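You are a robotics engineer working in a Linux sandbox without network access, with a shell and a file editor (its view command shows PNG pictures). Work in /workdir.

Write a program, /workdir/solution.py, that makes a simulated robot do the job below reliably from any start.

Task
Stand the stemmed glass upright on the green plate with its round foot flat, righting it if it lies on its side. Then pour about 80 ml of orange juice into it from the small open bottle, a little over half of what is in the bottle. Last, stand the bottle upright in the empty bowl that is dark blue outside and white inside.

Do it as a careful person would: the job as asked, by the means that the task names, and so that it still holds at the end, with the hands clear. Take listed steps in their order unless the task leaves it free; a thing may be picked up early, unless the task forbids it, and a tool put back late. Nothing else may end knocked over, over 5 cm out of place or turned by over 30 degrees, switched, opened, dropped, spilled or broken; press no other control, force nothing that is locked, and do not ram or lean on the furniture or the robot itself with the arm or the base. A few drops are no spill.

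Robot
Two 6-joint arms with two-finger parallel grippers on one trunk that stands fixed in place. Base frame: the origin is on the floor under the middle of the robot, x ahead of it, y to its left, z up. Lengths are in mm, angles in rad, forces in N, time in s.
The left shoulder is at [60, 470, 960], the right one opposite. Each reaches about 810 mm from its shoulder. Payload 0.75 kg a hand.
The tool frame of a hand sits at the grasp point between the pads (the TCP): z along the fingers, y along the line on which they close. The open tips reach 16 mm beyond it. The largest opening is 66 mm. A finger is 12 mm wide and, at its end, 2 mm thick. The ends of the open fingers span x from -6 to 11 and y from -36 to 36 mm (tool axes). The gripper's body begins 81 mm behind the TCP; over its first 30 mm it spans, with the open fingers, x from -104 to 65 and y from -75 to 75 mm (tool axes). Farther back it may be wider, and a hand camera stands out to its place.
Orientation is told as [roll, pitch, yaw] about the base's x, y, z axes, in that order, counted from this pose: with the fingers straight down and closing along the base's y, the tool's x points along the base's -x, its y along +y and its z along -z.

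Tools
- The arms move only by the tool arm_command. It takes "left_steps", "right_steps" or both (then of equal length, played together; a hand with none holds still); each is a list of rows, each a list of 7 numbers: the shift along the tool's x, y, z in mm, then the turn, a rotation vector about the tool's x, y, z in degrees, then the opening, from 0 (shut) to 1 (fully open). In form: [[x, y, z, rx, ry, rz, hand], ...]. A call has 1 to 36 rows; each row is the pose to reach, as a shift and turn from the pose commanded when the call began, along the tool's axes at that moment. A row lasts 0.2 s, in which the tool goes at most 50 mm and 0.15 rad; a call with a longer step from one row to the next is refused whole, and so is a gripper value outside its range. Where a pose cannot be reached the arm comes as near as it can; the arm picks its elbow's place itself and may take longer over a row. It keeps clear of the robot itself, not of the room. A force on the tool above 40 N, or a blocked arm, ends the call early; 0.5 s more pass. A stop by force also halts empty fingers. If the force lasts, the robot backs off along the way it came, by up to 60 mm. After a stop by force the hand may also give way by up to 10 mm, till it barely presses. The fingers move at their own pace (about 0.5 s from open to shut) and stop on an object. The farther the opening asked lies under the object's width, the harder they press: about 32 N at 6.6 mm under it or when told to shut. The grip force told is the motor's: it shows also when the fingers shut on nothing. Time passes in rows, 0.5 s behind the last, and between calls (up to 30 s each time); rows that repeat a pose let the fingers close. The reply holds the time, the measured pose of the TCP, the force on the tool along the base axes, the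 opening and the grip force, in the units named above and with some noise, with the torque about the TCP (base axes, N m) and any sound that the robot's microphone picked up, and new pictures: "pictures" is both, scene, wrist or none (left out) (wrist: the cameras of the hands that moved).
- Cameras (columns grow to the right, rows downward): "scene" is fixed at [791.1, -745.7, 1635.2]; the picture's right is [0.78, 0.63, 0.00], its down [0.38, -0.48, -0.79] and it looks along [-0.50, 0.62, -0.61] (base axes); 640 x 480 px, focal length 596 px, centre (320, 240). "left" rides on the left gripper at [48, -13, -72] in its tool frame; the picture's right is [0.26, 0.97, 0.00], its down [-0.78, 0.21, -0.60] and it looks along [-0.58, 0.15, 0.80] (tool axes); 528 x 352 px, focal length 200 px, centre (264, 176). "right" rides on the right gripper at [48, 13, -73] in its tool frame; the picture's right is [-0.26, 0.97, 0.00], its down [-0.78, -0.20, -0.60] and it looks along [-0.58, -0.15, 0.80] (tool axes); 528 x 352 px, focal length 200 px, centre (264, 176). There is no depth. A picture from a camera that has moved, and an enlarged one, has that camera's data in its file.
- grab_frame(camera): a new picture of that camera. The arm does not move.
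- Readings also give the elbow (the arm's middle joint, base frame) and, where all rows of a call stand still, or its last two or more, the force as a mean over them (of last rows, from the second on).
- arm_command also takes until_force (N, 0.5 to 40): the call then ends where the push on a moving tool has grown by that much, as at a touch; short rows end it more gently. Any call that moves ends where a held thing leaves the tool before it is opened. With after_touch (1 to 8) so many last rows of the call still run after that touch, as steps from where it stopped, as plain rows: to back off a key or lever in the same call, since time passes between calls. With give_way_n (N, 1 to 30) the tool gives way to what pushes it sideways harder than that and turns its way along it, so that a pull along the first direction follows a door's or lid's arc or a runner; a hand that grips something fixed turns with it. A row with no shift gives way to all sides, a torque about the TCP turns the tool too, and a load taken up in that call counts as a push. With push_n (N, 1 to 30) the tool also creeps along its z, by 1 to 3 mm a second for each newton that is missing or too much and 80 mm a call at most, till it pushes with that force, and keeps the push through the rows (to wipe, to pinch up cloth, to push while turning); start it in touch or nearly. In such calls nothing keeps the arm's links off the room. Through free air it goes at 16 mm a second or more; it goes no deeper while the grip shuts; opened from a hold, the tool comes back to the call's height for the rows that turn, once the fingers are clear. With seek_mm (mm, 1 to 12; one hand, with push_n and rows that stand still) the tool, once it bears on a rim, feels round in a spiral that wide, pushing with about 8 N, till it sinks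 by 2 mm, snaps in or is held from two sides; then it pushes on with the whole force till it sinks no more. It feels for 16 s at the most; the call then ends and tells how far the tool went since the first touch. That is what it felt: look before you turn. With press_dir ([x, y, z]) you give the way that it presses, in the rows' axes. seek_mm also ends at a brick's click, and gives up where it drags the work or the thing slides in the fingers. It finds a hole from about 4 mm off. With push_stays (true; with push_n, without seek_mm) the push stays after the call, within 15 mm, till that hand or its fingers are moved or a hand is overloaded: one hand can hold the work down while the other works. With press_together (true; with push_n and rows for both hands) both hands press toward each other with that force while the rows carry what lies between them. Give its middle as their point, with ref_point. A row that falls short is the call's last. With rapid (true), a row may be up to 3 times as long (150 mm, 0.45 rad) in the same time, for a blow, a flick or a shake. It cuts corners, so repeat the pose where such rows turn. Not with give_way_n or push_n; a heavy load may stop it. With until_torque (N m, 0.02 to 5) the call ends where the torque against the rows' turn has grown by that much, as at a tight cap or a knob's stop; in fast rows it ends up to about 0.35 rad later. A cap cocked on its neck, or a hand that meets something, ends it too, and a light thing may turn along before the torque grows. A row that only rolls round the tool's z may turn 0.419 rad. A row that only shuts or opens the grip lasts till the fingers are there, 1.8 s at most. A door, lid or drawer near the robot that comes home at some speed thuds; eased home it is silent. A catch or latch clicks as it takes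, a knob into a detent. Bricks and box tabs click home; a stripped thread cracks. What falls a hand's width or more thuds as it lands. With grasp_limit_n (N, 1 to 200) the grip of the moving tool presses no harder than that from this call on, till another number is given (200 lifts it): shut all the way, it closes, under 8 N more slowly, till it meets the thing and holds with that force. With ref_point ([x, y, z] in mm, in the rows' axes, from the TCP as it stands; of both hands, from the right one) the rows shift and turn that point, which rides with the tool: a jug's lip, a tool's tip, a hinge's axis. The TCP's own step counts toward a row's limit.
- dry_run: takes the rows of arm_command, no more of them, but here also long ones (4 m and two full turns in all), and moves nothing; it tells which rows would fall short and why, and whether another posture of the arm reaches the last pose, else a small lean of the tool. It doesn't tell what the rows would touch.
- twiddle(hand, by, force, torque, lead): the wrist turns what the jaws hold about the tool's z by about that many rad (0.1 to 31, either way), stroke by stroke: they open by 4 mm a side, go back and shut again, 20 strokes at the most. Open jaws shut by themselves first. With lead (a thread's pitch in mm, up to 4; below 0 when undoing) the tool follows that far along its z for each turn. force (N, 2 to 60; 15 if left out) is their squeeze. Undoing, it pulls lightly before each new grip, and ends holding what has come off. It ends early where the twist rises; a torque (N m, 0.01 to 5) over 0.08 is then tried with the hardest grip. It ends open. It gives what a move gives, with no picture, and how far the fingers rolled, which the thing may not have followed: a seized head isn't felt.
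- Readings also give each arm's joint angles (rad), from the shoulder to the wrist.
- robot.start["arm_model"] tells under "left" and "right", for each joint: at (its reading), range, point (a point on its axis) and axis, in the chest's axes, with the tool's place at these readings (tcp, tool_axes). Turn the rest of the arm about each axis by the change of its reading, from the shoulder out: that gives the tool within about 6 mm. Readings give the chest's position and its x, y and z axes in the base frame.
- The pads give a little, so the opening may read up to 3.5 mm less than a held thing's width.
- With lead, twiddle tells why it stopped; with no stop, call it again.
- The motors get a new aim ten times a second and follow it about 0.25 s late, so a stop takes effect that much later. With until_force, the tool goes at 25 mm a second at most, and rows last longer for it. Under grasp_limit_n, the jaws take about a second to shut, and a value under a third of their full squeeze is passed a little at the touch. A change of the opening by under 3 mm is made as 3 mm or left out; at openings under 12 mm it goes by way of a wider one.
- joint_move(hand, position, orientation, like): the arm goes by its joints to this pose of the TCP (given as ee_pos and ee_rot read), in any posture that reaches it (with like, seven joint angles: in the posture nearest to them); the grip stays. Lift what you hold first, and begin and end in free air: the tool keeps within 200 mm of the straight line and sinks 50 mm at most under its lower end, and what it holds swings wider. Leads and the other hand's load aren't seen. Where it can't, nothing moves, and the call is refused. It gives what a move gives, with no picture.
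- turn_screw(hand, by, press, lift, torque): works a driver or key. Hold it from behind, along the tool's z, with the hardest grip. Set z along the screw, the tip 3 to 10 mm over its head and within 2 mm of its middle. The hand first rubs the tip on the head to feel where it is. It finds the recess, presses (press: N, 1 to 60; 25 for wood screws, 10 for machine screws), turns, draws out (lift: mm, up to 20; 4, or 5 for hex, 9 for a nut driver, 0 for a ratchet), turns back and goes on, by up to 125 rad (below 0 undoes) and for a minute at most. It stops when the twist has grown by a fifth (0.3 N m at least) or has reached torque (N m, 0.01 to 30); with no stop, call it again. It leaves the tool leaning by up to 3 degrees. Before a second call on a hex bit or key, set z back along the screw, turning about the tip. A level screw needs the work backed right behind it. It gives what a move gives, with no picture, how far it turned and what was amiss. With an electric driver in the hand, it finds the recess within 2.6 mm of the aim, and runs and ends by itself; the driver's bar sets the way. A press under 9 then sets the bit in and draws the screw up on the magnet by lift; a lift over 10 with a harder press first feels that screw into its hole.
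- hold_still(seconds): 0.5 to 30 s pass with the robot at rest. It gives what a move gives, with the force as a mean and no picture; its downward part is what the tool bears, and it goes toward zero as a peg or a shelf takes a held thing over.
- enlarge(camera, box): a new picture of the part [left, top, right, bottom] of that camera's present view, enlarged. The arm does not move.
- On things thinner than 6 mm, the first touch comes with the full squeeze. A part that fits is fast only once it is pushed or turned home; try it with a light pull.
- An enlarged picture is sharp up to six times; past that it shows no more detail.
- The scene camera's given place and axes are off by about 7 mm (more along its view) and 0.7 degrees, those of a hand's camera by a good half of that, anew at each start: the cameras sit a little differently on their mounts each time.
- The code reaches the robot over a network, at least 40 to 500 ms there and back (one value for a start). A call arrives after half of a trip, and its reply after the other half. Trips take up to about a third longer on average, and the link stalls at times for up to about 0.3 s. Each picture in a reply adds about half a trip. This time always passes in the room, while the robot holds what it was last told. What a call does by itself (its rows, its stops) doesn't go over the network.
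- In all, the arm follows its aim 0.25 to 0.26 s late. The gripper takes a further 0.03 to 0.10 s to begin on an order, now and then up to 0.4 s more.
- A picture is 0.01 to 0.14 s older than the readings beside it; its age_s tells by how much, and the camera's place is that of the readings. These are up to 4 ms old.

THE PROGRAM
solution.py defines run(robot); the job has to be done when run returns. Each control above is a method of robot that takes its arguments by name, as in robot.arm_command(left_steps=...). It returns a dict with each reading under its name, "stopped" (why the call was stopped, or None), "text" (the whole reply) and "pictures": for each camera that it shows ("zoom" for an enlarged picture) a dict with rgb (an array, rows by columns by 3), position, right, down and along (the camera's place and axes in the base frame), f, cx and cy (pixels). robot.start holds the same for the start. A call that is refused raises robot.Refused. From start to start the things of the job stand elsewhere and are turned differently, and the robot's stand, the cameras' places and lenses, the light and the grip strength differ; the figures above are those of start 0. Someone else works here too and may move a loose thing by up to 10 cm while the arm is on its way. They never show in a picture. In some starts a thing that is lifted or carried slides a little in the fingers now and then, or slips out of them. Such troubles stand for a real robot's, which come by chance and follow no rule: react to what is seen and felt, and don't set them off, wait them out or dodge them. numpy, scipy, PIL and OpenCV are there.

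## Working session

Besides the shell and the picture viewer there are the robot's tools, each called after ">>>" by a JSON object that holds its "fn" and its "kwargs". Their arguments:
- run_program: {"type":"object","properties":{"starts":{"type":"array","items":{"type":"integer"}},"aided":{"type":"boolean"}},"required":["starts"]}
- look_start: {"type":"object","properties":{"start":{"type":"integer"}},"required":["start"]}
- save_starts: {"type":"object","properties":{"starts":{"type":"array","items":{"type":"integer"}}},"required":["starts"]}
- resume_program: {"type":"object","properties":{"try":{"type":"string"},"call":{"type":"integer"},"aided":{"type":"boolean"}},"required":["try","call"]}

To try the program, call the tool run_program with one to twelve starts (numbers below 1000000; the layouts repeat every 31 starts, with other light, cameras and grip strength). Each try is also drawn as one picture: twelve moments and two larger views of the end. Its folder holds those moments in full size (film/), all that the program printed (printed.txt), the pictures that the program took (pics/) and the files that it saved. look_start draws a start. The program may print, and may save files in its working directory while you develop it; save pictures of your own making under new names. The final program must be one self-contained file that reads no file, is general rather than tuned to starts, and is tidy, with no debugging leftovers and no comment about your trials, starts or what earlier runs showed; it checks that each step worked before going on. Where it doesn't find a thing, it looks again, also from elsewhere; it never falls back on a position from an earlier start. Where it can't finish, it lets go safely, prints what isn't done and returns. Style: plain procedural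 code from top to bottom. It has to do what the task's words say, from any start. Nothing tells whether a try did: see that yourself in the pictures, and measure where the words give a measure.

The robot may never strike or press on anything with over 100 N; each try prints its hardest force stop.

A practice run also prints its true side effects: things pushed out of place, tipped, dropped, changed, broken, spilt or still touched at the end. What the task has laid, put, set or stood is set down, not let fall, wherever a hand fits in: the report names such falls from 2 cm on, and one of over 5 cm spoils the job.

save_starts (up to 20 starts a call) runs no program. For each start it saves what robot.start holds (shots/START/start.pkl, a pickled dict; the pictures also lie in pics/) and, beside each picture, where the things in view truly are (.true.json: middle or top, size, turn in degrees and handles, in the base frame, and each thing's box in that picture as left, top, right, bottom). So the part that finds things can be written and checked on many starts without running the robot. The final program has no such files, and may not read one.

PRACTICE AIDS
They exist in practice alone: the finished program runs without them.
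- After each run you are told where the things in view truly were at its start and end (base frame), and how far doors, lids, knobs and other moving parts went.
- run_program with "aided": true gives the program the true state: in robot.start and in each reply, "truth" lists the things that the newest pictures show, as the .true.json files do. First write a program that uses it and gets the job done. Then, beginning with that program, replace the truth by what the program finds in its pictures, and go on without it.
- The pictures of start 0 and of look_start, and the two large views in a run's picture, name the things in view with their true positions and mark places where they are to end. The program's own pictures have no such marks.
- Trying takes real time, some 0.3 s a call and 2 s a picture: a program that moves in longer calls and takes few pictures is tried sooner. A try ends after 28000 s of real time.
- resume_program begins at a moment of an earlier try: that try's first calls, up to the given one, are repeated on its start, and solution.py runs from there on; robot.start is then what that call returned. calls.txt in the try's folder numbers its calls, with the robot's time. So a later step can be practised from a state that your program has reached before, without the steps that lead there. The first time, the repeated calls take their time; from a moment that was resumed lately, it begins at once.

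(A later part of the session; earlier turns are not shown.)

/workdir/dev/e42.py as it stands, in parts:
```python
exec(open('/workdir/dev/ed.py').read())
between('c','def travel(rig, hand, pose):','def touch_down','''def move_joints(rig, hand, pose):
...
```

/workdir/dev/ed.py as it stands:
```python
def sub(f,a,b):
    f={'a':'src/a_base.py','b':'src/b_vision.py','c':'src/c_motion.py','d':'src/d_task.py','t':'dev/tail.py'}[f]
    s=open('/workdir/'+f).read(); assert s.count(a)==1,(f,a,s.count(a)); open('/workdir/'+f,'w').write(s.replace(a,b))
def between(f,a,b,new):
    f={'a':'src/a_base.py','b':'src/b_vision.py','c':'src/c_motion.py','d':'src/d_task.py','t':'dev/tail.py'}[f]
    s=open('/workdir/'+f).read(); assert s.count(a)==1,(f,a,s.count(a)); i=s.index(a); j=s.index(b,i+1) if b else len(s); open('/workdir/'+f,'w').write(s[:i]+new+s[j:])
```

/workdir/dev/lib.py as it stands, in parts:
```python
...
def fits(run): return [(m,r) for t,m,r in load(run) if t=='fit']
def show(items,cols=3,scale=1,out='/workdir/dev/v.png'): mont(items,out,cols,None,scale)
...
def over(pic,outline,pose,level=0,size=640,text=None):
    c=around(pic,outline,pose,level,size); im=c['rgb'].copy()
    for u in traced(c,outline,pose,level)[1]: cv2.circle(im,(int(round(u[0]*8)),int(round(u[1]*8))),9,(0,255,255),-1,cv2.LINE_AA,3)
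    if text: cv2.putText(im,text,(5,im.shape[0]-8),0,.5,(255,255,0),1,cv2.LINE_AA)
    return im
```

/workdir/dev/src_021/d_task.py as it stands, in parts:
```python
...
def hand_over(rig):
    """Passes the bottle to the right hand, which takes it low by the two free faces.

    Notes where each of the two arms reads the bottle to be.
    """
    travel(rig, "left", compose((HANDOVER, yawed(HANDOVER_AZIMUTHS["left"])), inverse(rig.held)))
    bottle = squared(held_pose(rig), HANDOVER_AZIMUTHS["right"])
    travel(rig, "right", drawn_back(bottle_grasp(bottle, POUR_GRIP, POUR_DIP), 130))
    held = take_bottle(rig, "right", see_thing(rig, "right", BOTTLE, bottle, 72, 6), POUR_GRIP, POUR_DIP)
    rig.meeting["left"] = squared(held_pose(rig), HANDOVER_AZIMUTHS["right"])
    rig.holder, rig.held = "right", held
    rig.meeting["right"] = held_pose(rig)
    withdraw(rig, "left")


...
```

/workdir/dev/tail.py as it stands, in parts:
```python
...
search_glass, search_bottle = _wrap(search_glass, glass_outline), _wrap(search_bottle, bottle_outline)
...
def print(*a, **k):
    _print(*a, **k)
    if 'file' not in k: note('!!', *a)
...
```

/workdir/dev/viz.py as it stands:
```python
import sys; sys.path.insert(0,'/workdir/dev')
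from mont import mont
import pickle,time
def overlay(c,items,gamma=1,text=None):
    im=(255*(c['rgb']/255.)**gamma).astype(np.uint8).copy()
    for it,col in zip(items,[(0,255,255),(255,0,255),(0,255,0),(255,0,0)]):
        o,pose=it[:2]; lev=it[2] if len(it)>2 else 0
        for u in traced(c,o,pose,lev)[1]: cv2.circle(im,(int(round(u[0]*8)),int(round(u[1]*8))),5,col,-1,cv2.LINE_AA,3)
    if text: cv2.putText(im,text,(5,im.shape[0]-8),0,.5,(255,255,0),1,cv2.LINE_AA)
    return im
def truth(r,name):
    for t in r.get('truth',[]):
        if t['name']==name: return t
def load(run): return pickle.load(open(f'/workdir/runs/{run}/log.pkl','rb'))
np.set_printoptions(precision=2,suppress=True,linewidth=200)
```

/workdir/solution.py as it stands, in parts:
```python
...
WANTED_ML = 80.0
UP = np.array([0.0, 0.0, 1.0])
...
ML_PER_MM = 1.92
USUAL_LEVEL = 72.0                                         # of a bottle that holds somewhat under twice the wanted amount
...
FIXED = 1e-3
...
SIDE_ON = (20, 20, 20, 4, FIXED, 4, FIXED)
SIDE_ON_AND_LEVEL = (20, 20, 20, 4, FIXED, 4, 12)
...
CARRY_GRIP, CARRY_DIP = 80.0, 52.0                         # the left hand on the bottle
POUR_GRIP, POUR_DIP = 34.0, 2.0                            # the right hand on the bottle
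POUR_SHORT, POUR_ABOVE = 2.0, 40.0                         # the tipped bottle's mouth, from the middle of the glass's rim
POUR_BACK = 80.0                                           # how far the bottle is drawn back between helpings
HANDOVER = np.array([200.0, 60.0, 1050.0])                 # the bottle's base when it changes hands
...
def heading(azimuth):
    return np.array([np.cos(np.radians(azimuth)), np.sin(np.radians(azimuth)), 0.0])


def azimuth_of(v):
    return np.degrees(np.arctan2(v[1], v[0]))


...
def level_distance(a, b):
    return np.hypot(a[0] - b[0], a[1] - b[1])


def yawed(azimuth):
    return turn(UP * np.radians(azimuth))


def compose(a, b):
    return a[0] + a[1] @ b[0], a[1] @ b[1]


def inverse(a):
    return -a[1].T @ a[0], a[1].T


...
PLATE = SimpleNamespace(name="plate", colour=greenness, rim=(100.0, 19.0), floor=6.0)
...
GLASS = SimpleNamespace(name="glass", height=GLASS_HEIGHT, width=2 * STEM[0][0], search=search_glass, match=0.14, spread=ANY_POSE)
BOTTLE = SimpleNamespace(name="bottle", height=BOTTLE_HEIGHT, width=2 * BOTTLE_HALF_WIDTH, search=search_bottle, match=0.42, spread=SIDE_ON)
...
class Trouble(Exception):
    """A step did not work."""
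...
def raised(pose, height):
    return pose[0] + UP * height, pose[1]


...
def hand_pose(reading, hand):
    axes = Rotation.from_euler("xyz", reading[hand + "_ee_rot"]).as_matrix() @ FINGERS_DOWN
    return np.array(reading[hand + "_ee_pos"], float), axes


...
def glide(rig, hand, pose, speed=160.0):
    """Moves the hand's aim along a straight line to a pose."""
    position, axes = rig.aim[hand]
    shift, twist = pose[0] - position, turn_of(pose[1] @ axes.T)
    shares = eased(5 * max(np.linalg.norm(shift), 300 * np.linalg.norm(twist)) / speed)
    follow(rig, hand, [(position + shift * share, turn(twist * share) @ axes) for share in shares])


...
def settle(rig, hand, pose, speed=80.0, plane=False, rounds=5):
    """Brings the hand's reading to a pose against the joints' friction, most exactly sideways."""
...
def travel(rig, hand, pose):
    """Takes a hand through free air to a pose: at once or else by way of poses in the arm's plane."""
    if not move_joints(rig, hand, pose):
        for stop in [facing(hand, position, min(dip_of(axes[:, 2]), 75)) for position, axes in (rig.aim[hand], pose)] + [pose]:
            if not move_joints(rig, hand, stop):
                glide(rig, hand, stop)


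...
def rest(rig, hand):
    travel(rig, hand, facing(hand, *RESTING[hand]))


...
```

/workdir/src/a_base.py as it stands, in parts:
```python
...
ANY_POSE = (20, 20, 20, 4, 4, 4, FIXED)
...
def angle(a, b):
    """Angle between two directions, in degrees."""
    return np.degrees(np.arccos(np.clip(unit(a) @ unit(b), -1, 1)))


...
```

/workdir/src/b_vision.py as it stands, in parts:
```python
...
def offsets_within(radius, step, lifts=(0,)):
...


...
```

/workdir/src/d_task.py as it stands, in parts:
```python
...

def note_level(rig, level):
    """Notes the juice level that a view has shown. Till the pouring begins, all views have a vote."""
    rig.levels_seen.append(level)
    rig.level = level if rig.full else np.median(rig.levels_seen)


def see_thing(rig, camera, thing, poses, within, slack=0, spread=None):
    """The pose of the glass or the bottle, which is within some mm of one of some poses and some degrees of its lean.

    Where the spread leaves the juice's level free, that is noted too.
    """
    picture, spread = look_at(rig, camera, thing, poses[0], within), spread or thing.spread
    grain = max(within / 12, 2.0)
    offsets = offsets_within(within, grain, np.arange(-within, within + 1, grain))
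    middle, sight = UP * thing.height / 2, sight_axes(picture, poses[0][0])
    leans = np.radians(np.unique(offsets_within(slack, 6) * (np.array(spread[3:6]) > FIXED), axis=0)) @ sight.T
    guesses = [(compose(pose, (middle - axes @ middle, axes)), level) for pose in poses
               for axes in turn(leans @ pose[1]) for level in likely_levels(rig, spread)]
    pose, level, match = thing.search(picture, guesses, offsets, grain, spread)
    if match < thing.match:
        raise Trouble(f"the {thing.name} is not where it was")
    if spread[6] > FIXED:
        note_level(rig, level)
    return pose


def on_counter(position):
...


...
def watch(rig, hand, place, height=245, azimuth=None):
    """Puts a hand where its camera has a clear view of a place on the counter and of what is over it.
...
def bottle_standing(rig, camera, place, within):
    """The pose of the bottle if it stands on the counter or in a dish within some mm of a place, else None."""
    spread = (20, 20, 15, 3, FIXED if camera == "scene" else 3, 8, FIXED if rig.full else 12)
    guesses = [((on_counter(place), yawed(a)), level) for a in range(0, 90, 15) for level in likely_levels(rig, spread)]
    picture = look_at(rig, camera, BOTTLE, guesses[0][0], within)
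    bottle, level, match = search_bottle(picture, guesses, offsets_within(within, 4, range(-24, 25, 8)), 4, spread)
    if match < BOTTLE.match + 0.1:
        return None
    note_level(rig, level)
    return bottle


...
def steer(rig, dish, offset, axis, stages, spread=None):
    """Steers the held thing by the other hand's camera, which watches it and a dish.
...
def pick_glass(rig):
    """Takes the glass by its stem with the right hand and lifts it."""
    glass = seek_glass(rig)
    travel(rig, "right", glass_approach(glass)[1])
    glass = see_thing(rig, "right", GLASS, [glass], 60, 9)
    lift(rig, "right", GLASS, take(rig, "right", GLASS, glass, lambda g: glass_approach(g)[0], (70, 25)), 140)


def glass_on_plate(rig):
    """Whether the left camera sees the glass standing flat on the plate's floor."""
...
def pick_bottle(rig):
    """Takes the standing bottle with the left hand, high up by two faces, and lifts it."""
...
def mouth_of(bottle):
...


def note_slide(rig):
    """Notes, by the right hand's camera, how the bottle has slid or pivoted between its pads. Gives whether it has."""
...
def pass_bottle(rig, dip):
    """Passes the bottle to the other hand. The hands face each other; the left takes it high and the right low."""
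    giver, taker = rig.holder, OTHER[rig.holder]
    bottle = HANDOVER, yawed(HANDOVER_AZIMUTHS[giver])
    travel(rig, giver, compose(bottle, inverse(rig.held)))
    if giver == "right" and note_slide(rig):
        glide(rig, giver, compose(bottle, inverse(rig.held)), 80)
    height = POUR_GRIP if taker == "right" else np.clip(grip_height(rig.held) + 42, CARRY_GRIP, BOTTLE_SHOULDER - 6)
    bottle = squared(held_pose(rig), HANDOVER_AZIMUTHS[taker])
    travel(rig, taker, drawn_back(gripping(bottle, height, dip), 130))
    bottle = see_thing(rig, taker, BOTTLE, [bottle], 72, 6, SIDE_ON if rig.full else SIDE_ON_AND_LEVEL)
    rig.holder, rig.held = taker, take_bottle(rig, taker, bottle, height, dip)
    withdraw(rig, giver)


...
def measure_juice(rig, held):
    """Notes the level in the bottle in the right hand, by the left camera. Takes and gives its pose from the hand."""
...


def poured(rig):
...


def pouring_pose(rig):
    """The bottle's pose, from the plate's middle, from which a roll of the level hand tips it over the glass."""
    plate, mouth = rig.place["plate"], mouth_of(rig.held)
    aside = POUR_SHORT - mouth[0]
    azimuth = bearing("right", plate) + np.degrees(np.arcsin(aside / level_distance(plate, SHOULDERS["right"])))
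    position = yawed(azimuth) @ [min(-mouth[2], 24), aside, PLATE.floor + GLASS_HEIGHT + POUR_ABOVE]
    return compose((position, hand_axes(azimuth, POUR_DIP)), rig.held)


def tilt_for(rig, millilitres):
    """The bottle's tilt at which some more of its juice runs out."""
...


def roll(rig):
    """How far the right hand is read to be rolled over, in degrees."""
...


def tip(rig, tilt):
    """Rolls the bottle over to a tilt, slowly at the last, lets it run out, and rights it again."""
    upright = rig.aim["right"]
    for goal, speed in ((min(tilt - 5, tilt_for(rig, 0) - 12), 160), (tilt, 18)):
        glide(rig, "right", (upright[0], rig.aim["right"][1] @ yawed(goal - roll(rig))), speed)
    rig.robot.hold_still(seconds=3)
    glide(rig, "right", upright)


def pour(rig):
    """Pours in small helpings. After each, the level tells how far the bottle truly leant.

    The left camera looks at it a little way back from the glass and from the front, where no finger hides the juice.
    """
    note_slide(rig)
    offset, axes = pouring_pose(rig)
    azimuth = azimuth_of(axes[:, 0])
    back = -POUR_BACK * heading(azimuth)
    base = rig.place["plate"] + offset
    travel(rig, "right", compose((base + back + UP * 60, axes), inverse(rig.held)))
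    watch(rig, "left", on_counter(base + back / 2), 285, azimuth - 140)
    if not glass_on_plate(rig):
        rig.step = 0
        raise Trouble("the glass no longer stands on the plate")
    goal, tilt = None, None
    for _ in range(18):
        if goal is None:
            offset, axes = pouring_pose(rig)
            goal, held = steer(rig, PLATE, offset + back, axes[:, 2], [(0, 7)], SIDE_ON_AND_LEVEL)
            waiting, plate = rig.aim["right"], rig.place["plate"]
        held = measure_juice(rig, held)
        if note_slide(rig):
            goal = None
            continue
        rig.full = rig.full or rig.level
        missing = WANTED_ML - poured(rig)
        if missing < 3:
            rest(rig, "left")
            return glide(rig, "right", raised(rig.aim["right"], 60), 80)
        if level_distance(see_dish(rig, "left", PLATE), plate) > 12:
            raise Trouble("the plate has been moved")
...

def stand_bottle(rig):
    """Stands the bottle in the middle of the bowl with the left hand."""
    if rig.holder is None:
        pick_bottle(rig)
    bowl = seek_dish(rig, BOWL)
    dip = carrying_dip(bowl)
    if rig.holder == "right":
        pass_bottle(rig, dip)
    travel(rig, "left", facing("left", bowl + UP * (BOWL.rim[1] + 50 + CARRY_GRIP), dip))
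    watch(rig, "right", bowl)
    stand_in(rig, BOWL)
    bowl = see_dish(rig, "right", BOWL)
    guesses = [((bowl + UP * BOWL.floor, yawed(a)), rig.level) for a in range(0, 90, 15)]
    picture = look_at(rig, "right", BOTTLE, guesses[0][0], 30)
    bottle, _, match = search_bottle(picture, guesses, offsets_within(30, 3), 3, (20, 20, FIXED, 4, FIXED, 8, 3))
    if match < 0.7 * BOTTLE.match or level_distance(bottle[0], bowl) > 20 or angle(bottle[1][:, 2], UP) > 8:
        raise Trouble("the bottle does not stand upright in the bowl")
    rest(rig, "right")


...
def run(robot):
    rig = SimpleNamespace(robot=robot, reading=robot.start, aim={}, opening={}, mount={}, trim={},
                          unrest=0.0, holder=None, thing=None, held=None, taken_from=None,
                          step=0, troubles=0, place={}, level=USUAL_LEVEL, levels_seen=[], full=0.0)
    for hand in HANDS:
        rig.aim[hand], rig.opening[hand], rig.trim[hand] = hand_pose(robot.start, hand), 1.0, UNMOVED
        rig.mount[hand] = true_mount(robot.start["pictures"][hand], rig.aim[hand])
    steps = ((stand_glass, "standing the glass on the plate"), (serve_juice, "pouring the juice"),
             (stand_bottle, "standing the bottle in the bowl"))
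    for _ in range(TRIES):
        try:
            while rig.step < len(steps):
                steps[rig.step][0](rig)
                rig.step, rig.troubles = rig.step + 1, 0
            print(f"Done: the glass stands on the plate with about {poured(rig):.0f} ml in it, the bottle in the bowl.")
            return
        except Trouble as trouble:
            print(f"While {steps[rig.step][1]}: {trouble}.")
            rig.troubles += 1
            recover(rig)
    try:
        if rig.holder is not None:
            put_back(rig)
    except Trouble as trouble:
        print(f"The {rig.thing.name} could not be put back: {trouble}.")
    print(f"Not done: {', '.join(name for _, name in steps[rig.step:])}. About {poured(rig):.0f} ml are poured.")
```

```bash
cd /workdir && tail -32 runs/037_start28/dbg.txt | cut -c1-220; grep -h "FINAL" runs/03[3-7]*/dbg.txt | cut -c1-200
```

```text
#239 360.0 settle<steer l at [ 527.4  135.6 1016.6] err [  0.4  -2.  -15.4] [ 1.1  1.5 -0.1] F [ 8. -5.  4.] w 47.1 33.2 q4,5 -0.01 0.58  
#240 361.0 settle<steer l at [ 527.1  136.5 1014.3] err [  1.1  -2.2 -22.3] [ 1.6  1.9 -0.4] F [ 12. -11.   1.] w 47.1 33.1 q4,5 -0.00 0.58  
#241 361.9 settle<steer l at [ 527.2  136.6 1014.5] err [  1.9  -2.4 -29. ] [ 1.9  2.4 -0.1] F [ 6. -4. -0.] w 47.1 33.1 q4,5 -0.00 0.58  
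#242 362.9 settle<steer l at [ 526.1  137.8 1019.5] err [  1.6  -1.3 -30.7] [ 2.1  2.8 -0.1] F [ 1. -1. -3.] w 47.1 33.2 q4,5 -0.00 0.58  
   v97 steer<stand_in dish bowl [540.1 115.6 899.6] tilt 0.2 az -48 yaw 90.0 level 0.0 m 0.00 (0.1s) off [  3. -18.  -0.]
   v98 steer<stand_in search bottle [538.9 119.  934.6] tilt 0.9 az -34 yaw 54.2 level 33.4 m 0.85 (0.7s) off [  7. -15.  -7.]
#246 366.5 settle<stand_in l at [ 526.2  137.1 1010.2] err [  1.6   0.7 -22. ] [1.3 2.1 0.2] F [12. -9.  1.] w 47.1 33.1 q4,5 0.00 0.50  
#247 367.6 settle<stand_in l at [ 525.1  136.7 1009.2] err [  0.5   2.4 -15. ] [1.1 1.5 0.3] F [-2.  2.  0.] w 47.1 33.5 q4,5 -0.00 0.51  
   ABOVE v99 juice bottle [532.0, 131.0, 995.0] tilt 2 plate [484.0, -102.0, 910.0] tilt 0 bowl [537.0, 133.0, 934.0] tilt 0
#249 368.7 touch_down<touch_down l at [ 525.3  136.4 1009.5] err [  0.7   2.1 -11.7] [1.  1.3 0.3] F [ 4. -2.  3.] w 47.1 33.0 q4,5 -0.00 0.50  
#250 369.6 touch_down<touch_down l at [ 525.   136.4 1008. ] err [  0.4   2.1 -10.2] [0.9 1.2 0.3] F [ 5. -3.  4.] w 47.1 32.9 q4,5 -0.00 0.49  
#251 370.6 touch_down<touch_down l at [ 524.6  136.3 1005.5] err [-0.   2.  -9.7] [0.8 1.1 0.3] F [ 5. -2.  4.] w 47.1 33.2 q4,5 -0.00 0.48  
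#252 371.6 touch_down<touch_down l at [ 524.   136.3 1003.8] err [-0.6  2.  -8.4] [0.8 1.1 0.1] F [ 4. -2.  4.] w 47.1 32.6 q4,5 -0.00 0.47  
#253 372.5 touch_down<touch_down l at [ 524.3  136.1 1003.1] err [-0.3  1.8 -6.1] [0.7 0.9 0.1] F [ 3. -1.  5.] w 47.1 33.0 q4,5 -0.00 0.47  
#254 373.5 touch_down<touch_down l at [ 524.1  136.1 1001.6] err [-0.5  1.8 -4.6] [0.7 0.8 0.1] F [ 2. -1.  6.] w 47.1 32.9 q4,5 -0.00 0.46  
#255 374.5 touch_down<touch_down l at [524.5 135.8 998.8] err [-0.1  1.5 -4.4] [0.6 0.7 0.1] F [2. 0. 5.] w 47.1 32.9 q4,5 -0.00 0.45  
#256 375.4 touch_down<touch_down l at [524.3 135.8 995.5] err [-0.3  1.5 -4.7] [0.7 0.8 0. ] F [ 3. -1.  5.] w 47.1 32.8 q4,5 -0.00 0.44  
#257 376.4 touch_down<touch_down l at [524.3 135.5 993.3] err [-0.3  1.2 -3.9] [0.7 0.8 0. ] F [ 2. -0.  6.] w 47.1 32.6 q4,5 -0.00 0.43  
#258 377.4 touch_down<touch_down l at [524.3 135.7 991.6] err [-0.3  1.4 -2.6] [ 0.6  0.5 -0. ] F [ 3. -0.  6.] w 47.1 32.7 q4,5 -0.01 0.42  
#259 378.3 touch_down<touch_down l at [524.9 135.4 990.7] err [ 0.3  1.1 -0.5] [ 0.5  0.2 -0.1] F [ 3. -2.  7.] w 47.1 33.4 q4,5 -0.01 0.41  
#260 379.3 touch_down<touch_down l at [525.4 135.5 990.3] err [0.8 1.2 2.1] [ 0.3 -0.   0.1] F [ 2. -2.  8.] w 47.1 33.7 q4,5 -0.01 0.40  
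   DOWN v100 juice bottle [533.0, 130.0, 976.0] tilt 3 plate [484.0, -102.0, 910.0] tilt 0 bowl [537.0, 133.0, 934.0] tilt 0
   touch -2.9 aim [-0.8 -1.2 -2.1]
#262 380.9 withdraw<stand_in l at [523.1 136.2 990.8] err [ -1.5   1.9 -15.5] [1.3 1.4 0.2] F [-6.  7. -6.] w 66.0 0.0 q4,5 -0.01 0.45  
#263 384.1 glide_in_reach<withdraw l at [ 456.7  183.4 1089.2] err [  3.4  -2.4 -16.7] [1.4 1.5 0.1] F [ 12. -10.   2.] w 66.0 0.1 q4,5 -0.01 0.68  
#264 385.7 move_joints<rest l at [ 234.1  297.9 1166.5] err [ 4.1 -2.1 -3.5] [0.5 0.5 0.4] F [ 7. -4.  8.] w 66.0 0.0 q4,5 -0.00 1.42  
   v101 stand_bottle dish bowl [539.7 115.7 900.1] tilt 0.5 az 175 yaw 90.0 level 0.0 m 0.00 (0.1s) off [  2. -17.   0.]
   v102 stand_bottle search bottle [546.  120.5 908. ] tilt 1.0 az 142 yaw 59.0 level 24.3 m 0.88 (0.4s) off [  8. -12.  -2.]
#268 392.1 move_joints<rest r at [ 232.5 -258.3 1165.7] err [ 2.5  1.7 -4.3] [-1.   0.5 -0.1] F [6. 7. 6.] w 66.0 0.0 q4,5 -0.04 -0.21  
!! Done: the glass stands on the plate with about 77 ml in it, the bottle in the bowl.
   v103  search bottle [539.3 116.7 906.8] tilt 3.8 az 51 yaw 58.0 level 33.8 m 0.47 (0.6s) off [  5. -13.  -3.]
   FINAL level 33.8 -> 76.6 ml (own 77.2) m 0.47 [537.0, 133.0, 974.0] tilt 5 [537.0, 133.0, 934.0] tilt 0
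   FINAL level 23.5 -> 90.2 ml (own 78.7) m 0.33 [307.0, 78.0, 1080.0] tilt 43 [465.0, 60.0, 934.0] tilt 0
   FINAL level 23.3 -> 91.2 ml (own 77.6) m 0.37 [354.0, 74.0, 1073.0] tilt 34 [471.0, 135.0, 934.0] tilt 0
   FINAL level 29.8 -> 78.9 ml (own 81.0) m 0.39 [513.0, 107.0, 972.0] tilt 0 [515.0, 110.0, 934.0] tilt 0
   FINAL level 30.6 -> 77.5 ml (own 77.2) m 0.49 [515.0, 119.0, 972.0] tilt 0 [512.0, 119.0, 934.0] tilt 0
   FINAL level 34.1 -> 70.2 ml (own 79.7) m 0.46 [516.0, 11.0, 972.0] tilt 0 [515.0, 10.0, 934.0] tilt 0
   FINAL level 28.5 -> 81.5 ml (own 82.8) m 0.45 [470.0, 106.0, 972.0] tilt 0 [467.0, 106.0, 934.0] tilt 0
   FINAL level 24.5 -> 89.3 ml (own 77.2) m 0.42 [366.0, 41.0, 972.0] tilt 0 [365.0, 42.0, 934.0] tilt 0
   FINAL level 32.5 -> 76.0 ml (own 79.3) m 0.54 [498.0, 119.0, 972.0] tilt 0 [496.0, 122.0, 934.0] tilt 0
   FINAL level 31.4 -> 77.3 ml (own 77.6) m 0.45 [427.0, 47.0, 972.0] tilt 0 [425.0, 48.0, 934.0] tilt 0
   FINAL level 33.8 -> 76.6 ml (own 77.2) m 0.47 [537.0, 133.0, 974.0] tilt 5 [537.0, 133.0, 934.0] tilt 0
   FINAL level 28.4 -> 82.2 ml (own 78.6) m 0.40 [536.0, 94.0, 972.0] tilt 0 [538.0, 96.0, 934.0] tilt 0
   FINAL level 29.9 -> 81.5 ml (own 80.9) m 0.42 [465.0, 128.0, 972.0] tilt 0 [467.0, 130.0, 934.0] tilt 0
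```

```bash
cd /workdir && cat > dev/t47.py <<'EOF'
import os; os.environ['OMP_NUM_THREADS']='1'
exec(open('/workdir/dev/lib.py').read())
from multiprocessing import Pool
items=[]
for f in sorted(glob.glob('runs/03[3-7]*/log.pkl')):
    fs=[(a,r) for a,r in fits(f[5:-8]) if a['outline']=='plate_outline' and a['who'].startswith('pour') and r]
    for k in sorted({0,len(fs)-2,len(fs)-1}):
        if 0<=k<len(fs): items.append((f[5:-8],k,)+fs[k])
def one(it):
    run,k,a,r=it; pic=a['picture']; pl=r['pose']
    g=[((pl[0]+pl[1][:,2]*6,pl[1]),0)]
    p,l,m=search_glass(pic,g,offsets_within(16,2,np.arange(-16,17,2)),2,ANY_POSE)
    d=(p[0]-pl[0])@pl[1]
    return '%s k%d v%d m %.2f d %s tilt %.1f'%(run,k,a['v'],m,d.round(1),angle(p[1][:,2],pl[1][:,2])), over(pic,glass_outline,p,0,380,'%s %.2f'%(run[4:],m)) if k>0 else None
with Pool(2) as p: res=p.map(one,items)
print('\n'.join(r[0] for r in res)); show([r[1] for r in res if r[1] is not None][1::2][:10],5)
EOF
python dev/t47.py
```

```text
033_start16 k0 v45 m 0.34 d [ 3.  -3.3  6.7] tilt 0.4
033_start16 k2 v53 m 0.33 d [ 2.7 -3.2  7.2] tilt 0.8
033_start16 k3 v57 m 0.27 d [ 2.8 -3.1  7.3] tilt 0.5
033_start19 k0 v42 m 0.31 d [ 2.5 -3.2  5.5] tilt 0.5
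033_start19 k2 v56 m 0.26 d [ 3.3 -2.7  4.7] tilt 1.5
033_start19 k3 v60 m 0.26 d [ 3.4 -3.4  4.3] tilt 1.0
033_start7 k0 v40 m 0.36 d [ 2.9 -3.6  6.5] tilt 0.4
033_start7 k2 v48 m 0.31 d [ 1.2  2.1 14. ] tilt 2.5
033_start7 k3 v56 m 0.28 d [ 2.6 -3.9  6.2] tilt 0.7
034_start20 k0 v61 m 0.18 d [ 5.  -5.1  6.8] tilt 0.7
034_start20 k1 v65 m 0.22 d [ 4.6 -4.9  7. ] tilt 0.7
034_start20 k2 v69 m 0.21 d [ 3.5 -3.7  7.4] tilt 0.7
037_start21 k0 v42 m 0.38 d [ 2.1 -5.8  5.9] tilt 0.3
037_start21 k2 v50 m 0.31 d [ 1.4 -0.8 12.1] tilt 2.8
037_start21 k3 v54 m 0.30 d [ 1.6 -6.3  5.6] tilt 0.5
037_start22 k0 v41 m 0.33 d [ 3.2 -5.3  4.2] tilt 0.6
037_start22 k2 v49 m 0.29 d [ 4.  -5.3  3.1] tilt 0.9
037_start22 k3 v53 m 0.26 d [ 4.  -5.3  3.2] tilt 0.7
037_start23 k0 v46 m 0.30 d [1.4 1.6 6. ] tilt 0.3
037_start23 k1 v50 m 0.30 d [1.5 1.3 5.7] tilt 0.2
037_start23 k2 v60 m 0.34 d [1.2 3.6 7.7] tilt 0.4
037_start26 k0 v54 m 0.29 d [ 3.  -1.4  5.4] tilt 0.4
037_start26 k2 v62 m 0.29 d [ 3.6 -2.5  3.9] tilt 1.8
037_start26 k3 v66 m 0.26 d [ 3.1 -2.   4.7] tilt 1.4
037_start27 k0 v40 m 0.36 d [ 3.6 -4.   6.3] tilt 0.2
037_start27 k2 v48 m 0.38 d [ 2.9 -2.8  7.9] tilt 0.7
037_start27 k3 v52 m 0.31 d [ 3.5 -3.1  6.8] tilt 0.9
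037_start28 k0 v48 m 0.37 d [-1.6 -2.   4.9] tilt 0.5
037_start28 k1 v58 m 0.37 d [-1.8 -1.5  5.2] tilt 0.4
037_start28 k2 v80 m 0.32 d [-1.2 -2.5  4.4] tilt 0.5
037_start29 k0 v44 m 0.25 d [ 3.1 -2.3  5.9] tilt 0.7
037_start29 k2 v52 m 0.30 d [ 3.8 -2.5  4.6] tilt 1.2
037_start29 k3 v62 m 0.27 d [ 3.5 -2.6  5.1] tilt 0.4
037_start30 k0 v40 m 0.29 d [ 3.9 -6.4  4.5] tilt 0.8
037_start30 k1 v44 m 0.24 d [ 4.  -6.4  4.5] tilt 0.8
037_start30 k2 v54 m 0.27 d [ 4.5 -6.2  3.8] tilt 1.3
```

View /workdir/dev/v.png

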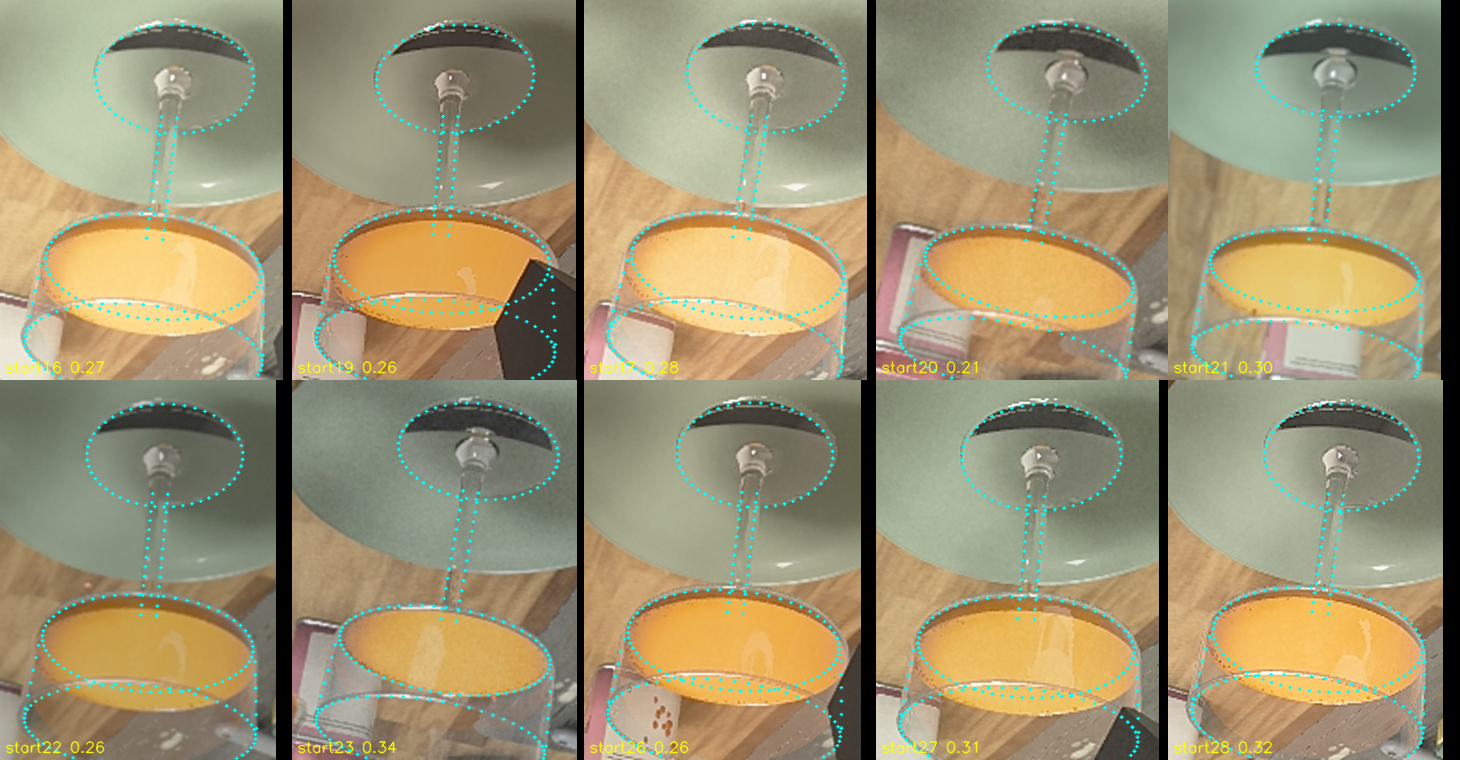

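```bash
cd /workdir && cp -r src dev/src_037 && cat > dev/e1.py <<'EOF'
exec(open('/workdir/dev/ed.py').read())
between('d','def note_level(rig, level):','def see_thing','')
sub('d','''    if spread[6] > FIXED:
        note_level(rig, level)
    return pose
''','''    rig.level = level
    return pose
''')
sub('d','''    """The pose of the bottle if it stands on the counter or in a dish within some mm of a place, else None."""
    spread = (20, 20, 15, 3, FIXED if camera == "scene" else 3, 8, FIXED if rig.full else 12)
''','''    """The pose of the bottle if it stands on the counter or in a dish within some mm of a place, else None.

    The scene camera also tells how full it is; a hand's camera looks down on it too steeply for that.
    """
    spread = (20, 20, 15, 3, FIXED, 8, FIXED if rig.full else 12) if camera == "scene" else (20, 20, 15, 3, 3, 8, FIXED)
''')
sub('d','''    if match < BOTTLE.match + 0.1:
        return None
    note_level(rig, level)
''','''    if match < BOTTLE.match + 0.05:
        return None
    rig.level = level
''')
sub('d',''', 72, 6, SIDE_ON if rig.full else SIDE_ON_AND_LEVEL)''',''', 72, 6)''')
sub('d',''' level=USUAL_LEVEL, levels_seen=[], full=0.0)''',''' level=USUAL_LEVEL, full=0.0)''')
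sub('d','''    position = yawed(azimuth) @ [min(-mouth[2], 24), aside''','''    position = yawed(azimuth) @ [min(-mouth[2], POUR_AHEAD), aside''')
sub('a','''POUR_BACK = 80.0 ''','''POUR_AHEAD = 10.0                                          # any farther past the glass's middle, the hand would meet its rim
POUR_BACK = 80.0 ''')
between('d','def tip(rig, tilt):','def stand_bottle','''def tip(rig, tilt):
    """Rolls the bottle over to a tilt, slowly at the last, lets it run out, and rights it again."""
    upright, height = rig.aim["right"], hand_pose(rig.reading, "right")[0][2]
    for goal, speed in ((min(tilt - 5, tilt_for(rig, 0) - 12), 160), (tilt, 18)):
        glide(rig, "right", (upright[0], rig.aim["right"][1] @ yawed(goal - roll(rig))), speed)
        if hand_pose(rig.reading, "right")[0][2] > height + 12:
            glide(rig, "right", upright)
            raise Trouble("the hand has met the glass")
    rig.robot.hold_still(seconds=3)
    glide(rig, "right", upright)


def askew(rig):
    """Whether the bottle has pivoted so far in the right hand that its mouth can't be brought over the glass."""
    return abs(mouth_of(rig.held)[2]) > POUR_AHEAD + 22


def check_glass(rig):
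    """Makes sure by the left camera that the glass stands on the plate; if not, the job begins anew."""
    if not glass_on_plate(rig):
        rig.step = 0
        raise Trouble("the glass no longer stands on the plate")


def pour(rig):
    """Pours in small helpings. After each, the level tells how far the bottle truly leant.

    The left camera looks at it a little way back from the glass and from the front, where no finger hides the juice.
    """
    note_slide(rig)
    offset, axes = pouring_pose(rig)
    azimuth = azimuth_of(axes[:, 0])
    back = -POUR_BACK * heading(azimuth)
    base = rig.place["plate"] + offset
    travel(rig, "right", compose((base + back + UP * 60, axes), inverse(rig.held)))
    watch(rig, "left", on_counter(base + back / 2), 285, azimuth - 140)
    check_glass(rig)
    goal, tilt = None, None
    for _ in range(18):
        if goal is None:
            offset, axes = pouring_pose(rig)
            goal, held = steer(rig, PLATE, offset + back, axes[:, 2], [(0, 7)], SIDE_ON_AND_LEVEL)
            waiting, plate = rig.aim["right"], rig.place["plate"]
        held = measure_juice(rig, held)
        if note_slide(rig):
            goal = None
            continue
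        check_glass(rig)
        rig.full = rig.full or rig.level
        missing = WANTED_ML - poured(rig)
        if missing < 3:
            rest(rig, "left")
            return glide(rig, "right", raised(rig.aim["right"], 60), 80)
        if missing > rig.level * ML_PER_MM:
            raise Trouble("too little juice is left in the bottle")
        if askew(rig):
            raise Trouble("the bottle has pivoted too far in the fingers")
        if level_distance(rig.place["plate"], plate) > 12:
            raise Trouble("the plate has been moved")
        helping = 0.0 if tilt is None else min(missing, 0.65 * missing + 5)
        tilt = tilt_for(rig, 0) if tilt is None else tilt + tilt_for(rig, helping) - tilt_for(rig, 0)
        settle(rig, "right", (goal[0] - back, goal[1]), plane=True, rounds=2)
        tip(rig, tilt)
        rig.level -= helping / ML_PER_MM
        glide(rig, "right", waiting, 80)
    raise Trouble("the juice does not run as it should")


def serve_juice(rig):
    """Brings the bottle into the right hand, anew if it sits askew there, and pours."""
    if rig.holder is None:
        pick_bottle(rig)
    if rig.holder == "right" and askew(rig):
        pass_bottle(rig, CARRY_DIP)
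    if rig.holder == "left":
        pass_bottle(rig, POUR_DIP)
    pour(rig)


''')
sub('d','''    glass = see_thing(rig, "right", GLASS, [glass], 60, 9)
''','''    glass = see_thing(rig, "right", GLASS, [glass], 60, 9)
    if angle(glass[1][:, 2], UP) > 30:
        rig.full = min(rig.full, rig.level)
''')
sub('d','''    """Takes the glass by its stem with the right hand and lifts it."""''','''    """Takes the glass by its stem with the right hand and lifts it. If it lies, no juice counts as poured."""''')
EOF
python dev/e1.py && ./build.sh dev/tail.py && python -c "import ast;ast.parse(open('solution.py').read())" && cat dev/ed.py && sed -n 1,32p src/d_task.py
```

```text
1422 solution.py
def sub(f,a,b):
    f={'a':'src/a_base.py','b':'src/b_vision.py','c':'src/c_motion.py','d':'src/d_task.py','t':'dev/tail.py'}[f]
    s=open('/workdir/'+f).read(); assert s.count(a)==1,(f,a,s.count(a)); open('/workdir/'+f,'w').write(s.replace(a,b))
def between(f,a,b,new):
    f={'a':'src/a_base.py','b':'src/b_vision.py','c':'src/c_motion.py','d':'src/d_task.py','t':'dev/tail.py'}[f]
    s=open('/workdir/'+f).read(); assert s.count(a)==1,(f,a,s.count(a)); i=s.index(a); j=s.index(b,i+1) if b else len(s); open('/workdir/'+f,'w').write(s[:i]+new+s[j:])

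# ---------------------------------------------------------------- looking

def look_at(rig, camera, thing, pose, margin):
    return look(rig, camera, pose[0] + pose[1][:, 2] * thing.height / 2, 0.58 * thing.height + margin)


def likely_levels(rig, spread):
    """The juice levels that a search begins with."""
    if spread[6] < 6:
        return [rig.level]
    levels = (rig.level if rig.full else USUAL_LEVEL) + np.arange(-spread[6], spread[6] + 1, 6)
    return levels[(levels > 10) & (levels < BOTTLE_SHOULDER)]


def see_thing(rig, camera, thing, poses, within, slack=0, spread=None):
    """The pose of the glass or the bottle, which is within some mm of one of some poses and some degrees of its lean.

    Where the spread leaves the juice's level free, that is noted too.
    """
    picture, spread = look_at(rig, camera, thing, poses[0], within), spread or thing.spread
    grain = max(within / 12, 2.0)
    offsets = offsets_within(within, grain, np.arange(-within, within + 1, grain))
    middle, sight = UP * thing.height / 2, sight_axes(picture, poses[0][0])
    leans = np.radians(np.unique(offsets_within(slack, 6) * (np.array(spread[3:6]) > FIXED), axis=0)) @ sight.T
    guesses = [(compose(pose, (middle - axes @ middle, axes)), level) for pose in poses
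               for axes in turn(leans @ pose[1]) for level in likely_levels(rig, spread)]
    pose, level, match = thing.search(picture, guesses, offsets, grain, spread)
    if match < thing.match:
        raise Trouble(f"the {thing.name} is not where it was")
    rig.level = level
    return pose
```

>>> {"fn": "run_program", "kwargs": {"starts": [23,24,28], "aided": true}}

```text
start 23: the program ran to its end; ended at 362 s after 213 calls; force stops 0; side effects: bottle is still touched; picture: runs/038_start23/film.png
truly, at the start (base frame, mm): coupe glass middle [430.0, -394.0, 957.0], turned -72.0 degrees; side plate middle [474.0, -238.0, 910.0], turned -71.0 degrees; juice bottle middle [471.0, 180.0, 964.0], turned -175.0 degrees; cereal bowl middle [365.0, 42.0, 934.0], turned -83.0 degrees; lid middle [430.0, -530.0, 1007.0], turned -90.0 degrees; tea tin middle [430.0, -530.0, 956.0], turned -90.0 degrees; bottle cap middle [520.0, 240.0, 908.0], turned -90.0 degrees; tea towel middle [433.0, 770.0, 903.0], its own corners [[319.0, 603.0, 901.0], [324.0, 605.0, 903.0], [323.0, 612.0, 904.0], [323.0, 616.0, 906.0]], 27% lying open; slice of bread middle [666.0, 507.0, 926.0]; slice of bread middle [664.0, 510.0, 913.0]; bread plate middle [665.0, 510.0, 910.0], turned -90.0 degrees; sponge middle [675.0, -522.0, 914.0]
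truly, at the end (base frame, mm): coupe glass middle [475.0, -239.0, 983.0], turned -145.0 degrees; side plate middle [474.0, -238.0, 910.0], turned -71.0 degrees; juice bottle middle [190.0, 53.0, 1084.0], turned 78.0 degrees; cereal bowl middle [365.0, 42.0, 934.0], turned -83.0 degrees; bottle cap middle [520.0, 240.0, 908.0], turned -90.0 degrees
truly, parts that move: spray rocker turns from 12 (shut) to 0 (open) degrees: 0 at the start, 0 to 0 on the way, 0 at the end; pause button slides from 3 (shut) to 0 (open) mm: -0 at the start, -0 to -0 on the way, -0 at the end; spray head slides from 0 (shut) to 150 (open) mm: -0 at the start, -0 to -0 on the way, -0 at the end; toaster browning dial turns from 0 (shut) to 250 (open) degrees: 100 at the start, 100 to 100 on the way, 100 at the end
While standing the bottle in the bowl: the right arm did not get through: out of reach.
While standing the bottle in the bowl: the right arm did not get through: out of reach.
While standing the bottle in the bowl: the right arm did not get through: out of reach.
While standing the bottle in the bowl: the right arm did not get through: out of reach.
The bottle could not be put back: the right arm did not get through: out of reach.
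Not done: standing the bottle in the bowl. About 106 ml are poured.

start 24: the program ran to its end; ended at 459 s after 253 calls; force stops 0; side effects: none; picture: runs/038_start24/film.png
truly, at the start (base frame, mm): coupe glass middle [524.0, -362.0, 952.0], turned -116.0 degrees; side plate middle [522.0, -250.0, 910.0], turned 133.0 degrees; juice bottle middle [478.0, 195.0, 964.0], turned -38.0 degrees; cereal bowl middle [478.0, -11.0, 934.0], turned -6.0 degrees; lid middle [530.0, -530.0, 1007.0], turned -90.0 degrees; tea tin middle [530.0, -530.0, 956.0], turned -90.0 degrees
truly, at the end (base frame, mm): coupe glass middle [526.0, -250.0, 983.0], turned -145.0 degrees; side plate middle [522.0, -250.0, 910.0], turned 133.0 degrees; juice bottle middle [477.0, -12.0, 972.0], turned -46.0 degrees; cereal bowl middle [478.0, -11.0, 934.0], turned -6.0 degrees; lid middle [530.0, -530.0, 1007.0], turned -90.0 degrees
truly, parts that move: spray rocker turns from 12 (shut) to 0 (open) degrees: 0 at the start, 0 to 0 on the way, 0 at the end; spray head slides from 0 (shut) to 150 (open) mm: -0 at the start, -0 to -0 on the way, -0 at the end; pause button slides from 3 (shut) to 0 (open) mm: -0 at the start, -0 to -0 on the way, -0 at the end
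Done: the glass stands on the plate with about 80 ml in it, the bottle in the bowl.

start 28: the program ran to its end; ended at 355 s after 244 calls; force stops 0; side effects: none; picture: runs/038_start28/film.png
truly, at the start (base frame, mm): coupe glass middle [467.0, -332.0, 948.0], turned -160.0 degrees; side plate middle [484.0, -102.0, 910.0], turned -98.0 degrees; juice bottle middle [380.0, 278.0, 964.0], turned 71.0 degrees; cereal bowl middle [537.0, 133.0, 934.0], turned -113.0 degrees; lid middle [480.0, -480.0, 1007.0], turned -90.0 degrees; tea tin middle [480.0, -480.0, 956.0], turned -90.0 degrees; bottle cap middle [570.0, 290.0, 908.0], turned -90.0 degrees
truly, at the end (base frame, mm): coupe glass middle [485.0, -104.0, 983.0], turned -154.0 degrees; side plate middle [484.0, -102.0, 910.0], turned -98.0 degrees; juice bottle middle [537.0, 131.0, 972.0], turned 55.0 degrees; cereal bowl middle [537.0, 133.0, 934.0], turned -113.0 degrees; lid middle [480.0, -480.0, 1007.0], turned -90.0 degrees; tea tin middle [480.0, -480.0, 956.0], turned -90.0 degrees; bottle cap middle [570.0, 290.0, 908.0], turned -90.0 degrees
truly, parts that move: spray rocker turns from 12 (shut) to 0 (open) degrees: 0 at the start, 0 to 0 on the way, 0 at the end; spray head slides from 0 (shut) to 150 (open) mm: -0 at the start, -0 to -0 on the way, -0 at the end; pause button slides from 3 (shut) to 0 (open) mm: -0 at the start, -0 to -0 on the way, -0 at the end; strainer knob slides from 0 (shut) to 4 (open) mm: 0 at the start, 0 to 0 on the way, 0 at the end
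Done: the glass stands on the plate with about 78 ml in it, the bottle in the bowl.
```

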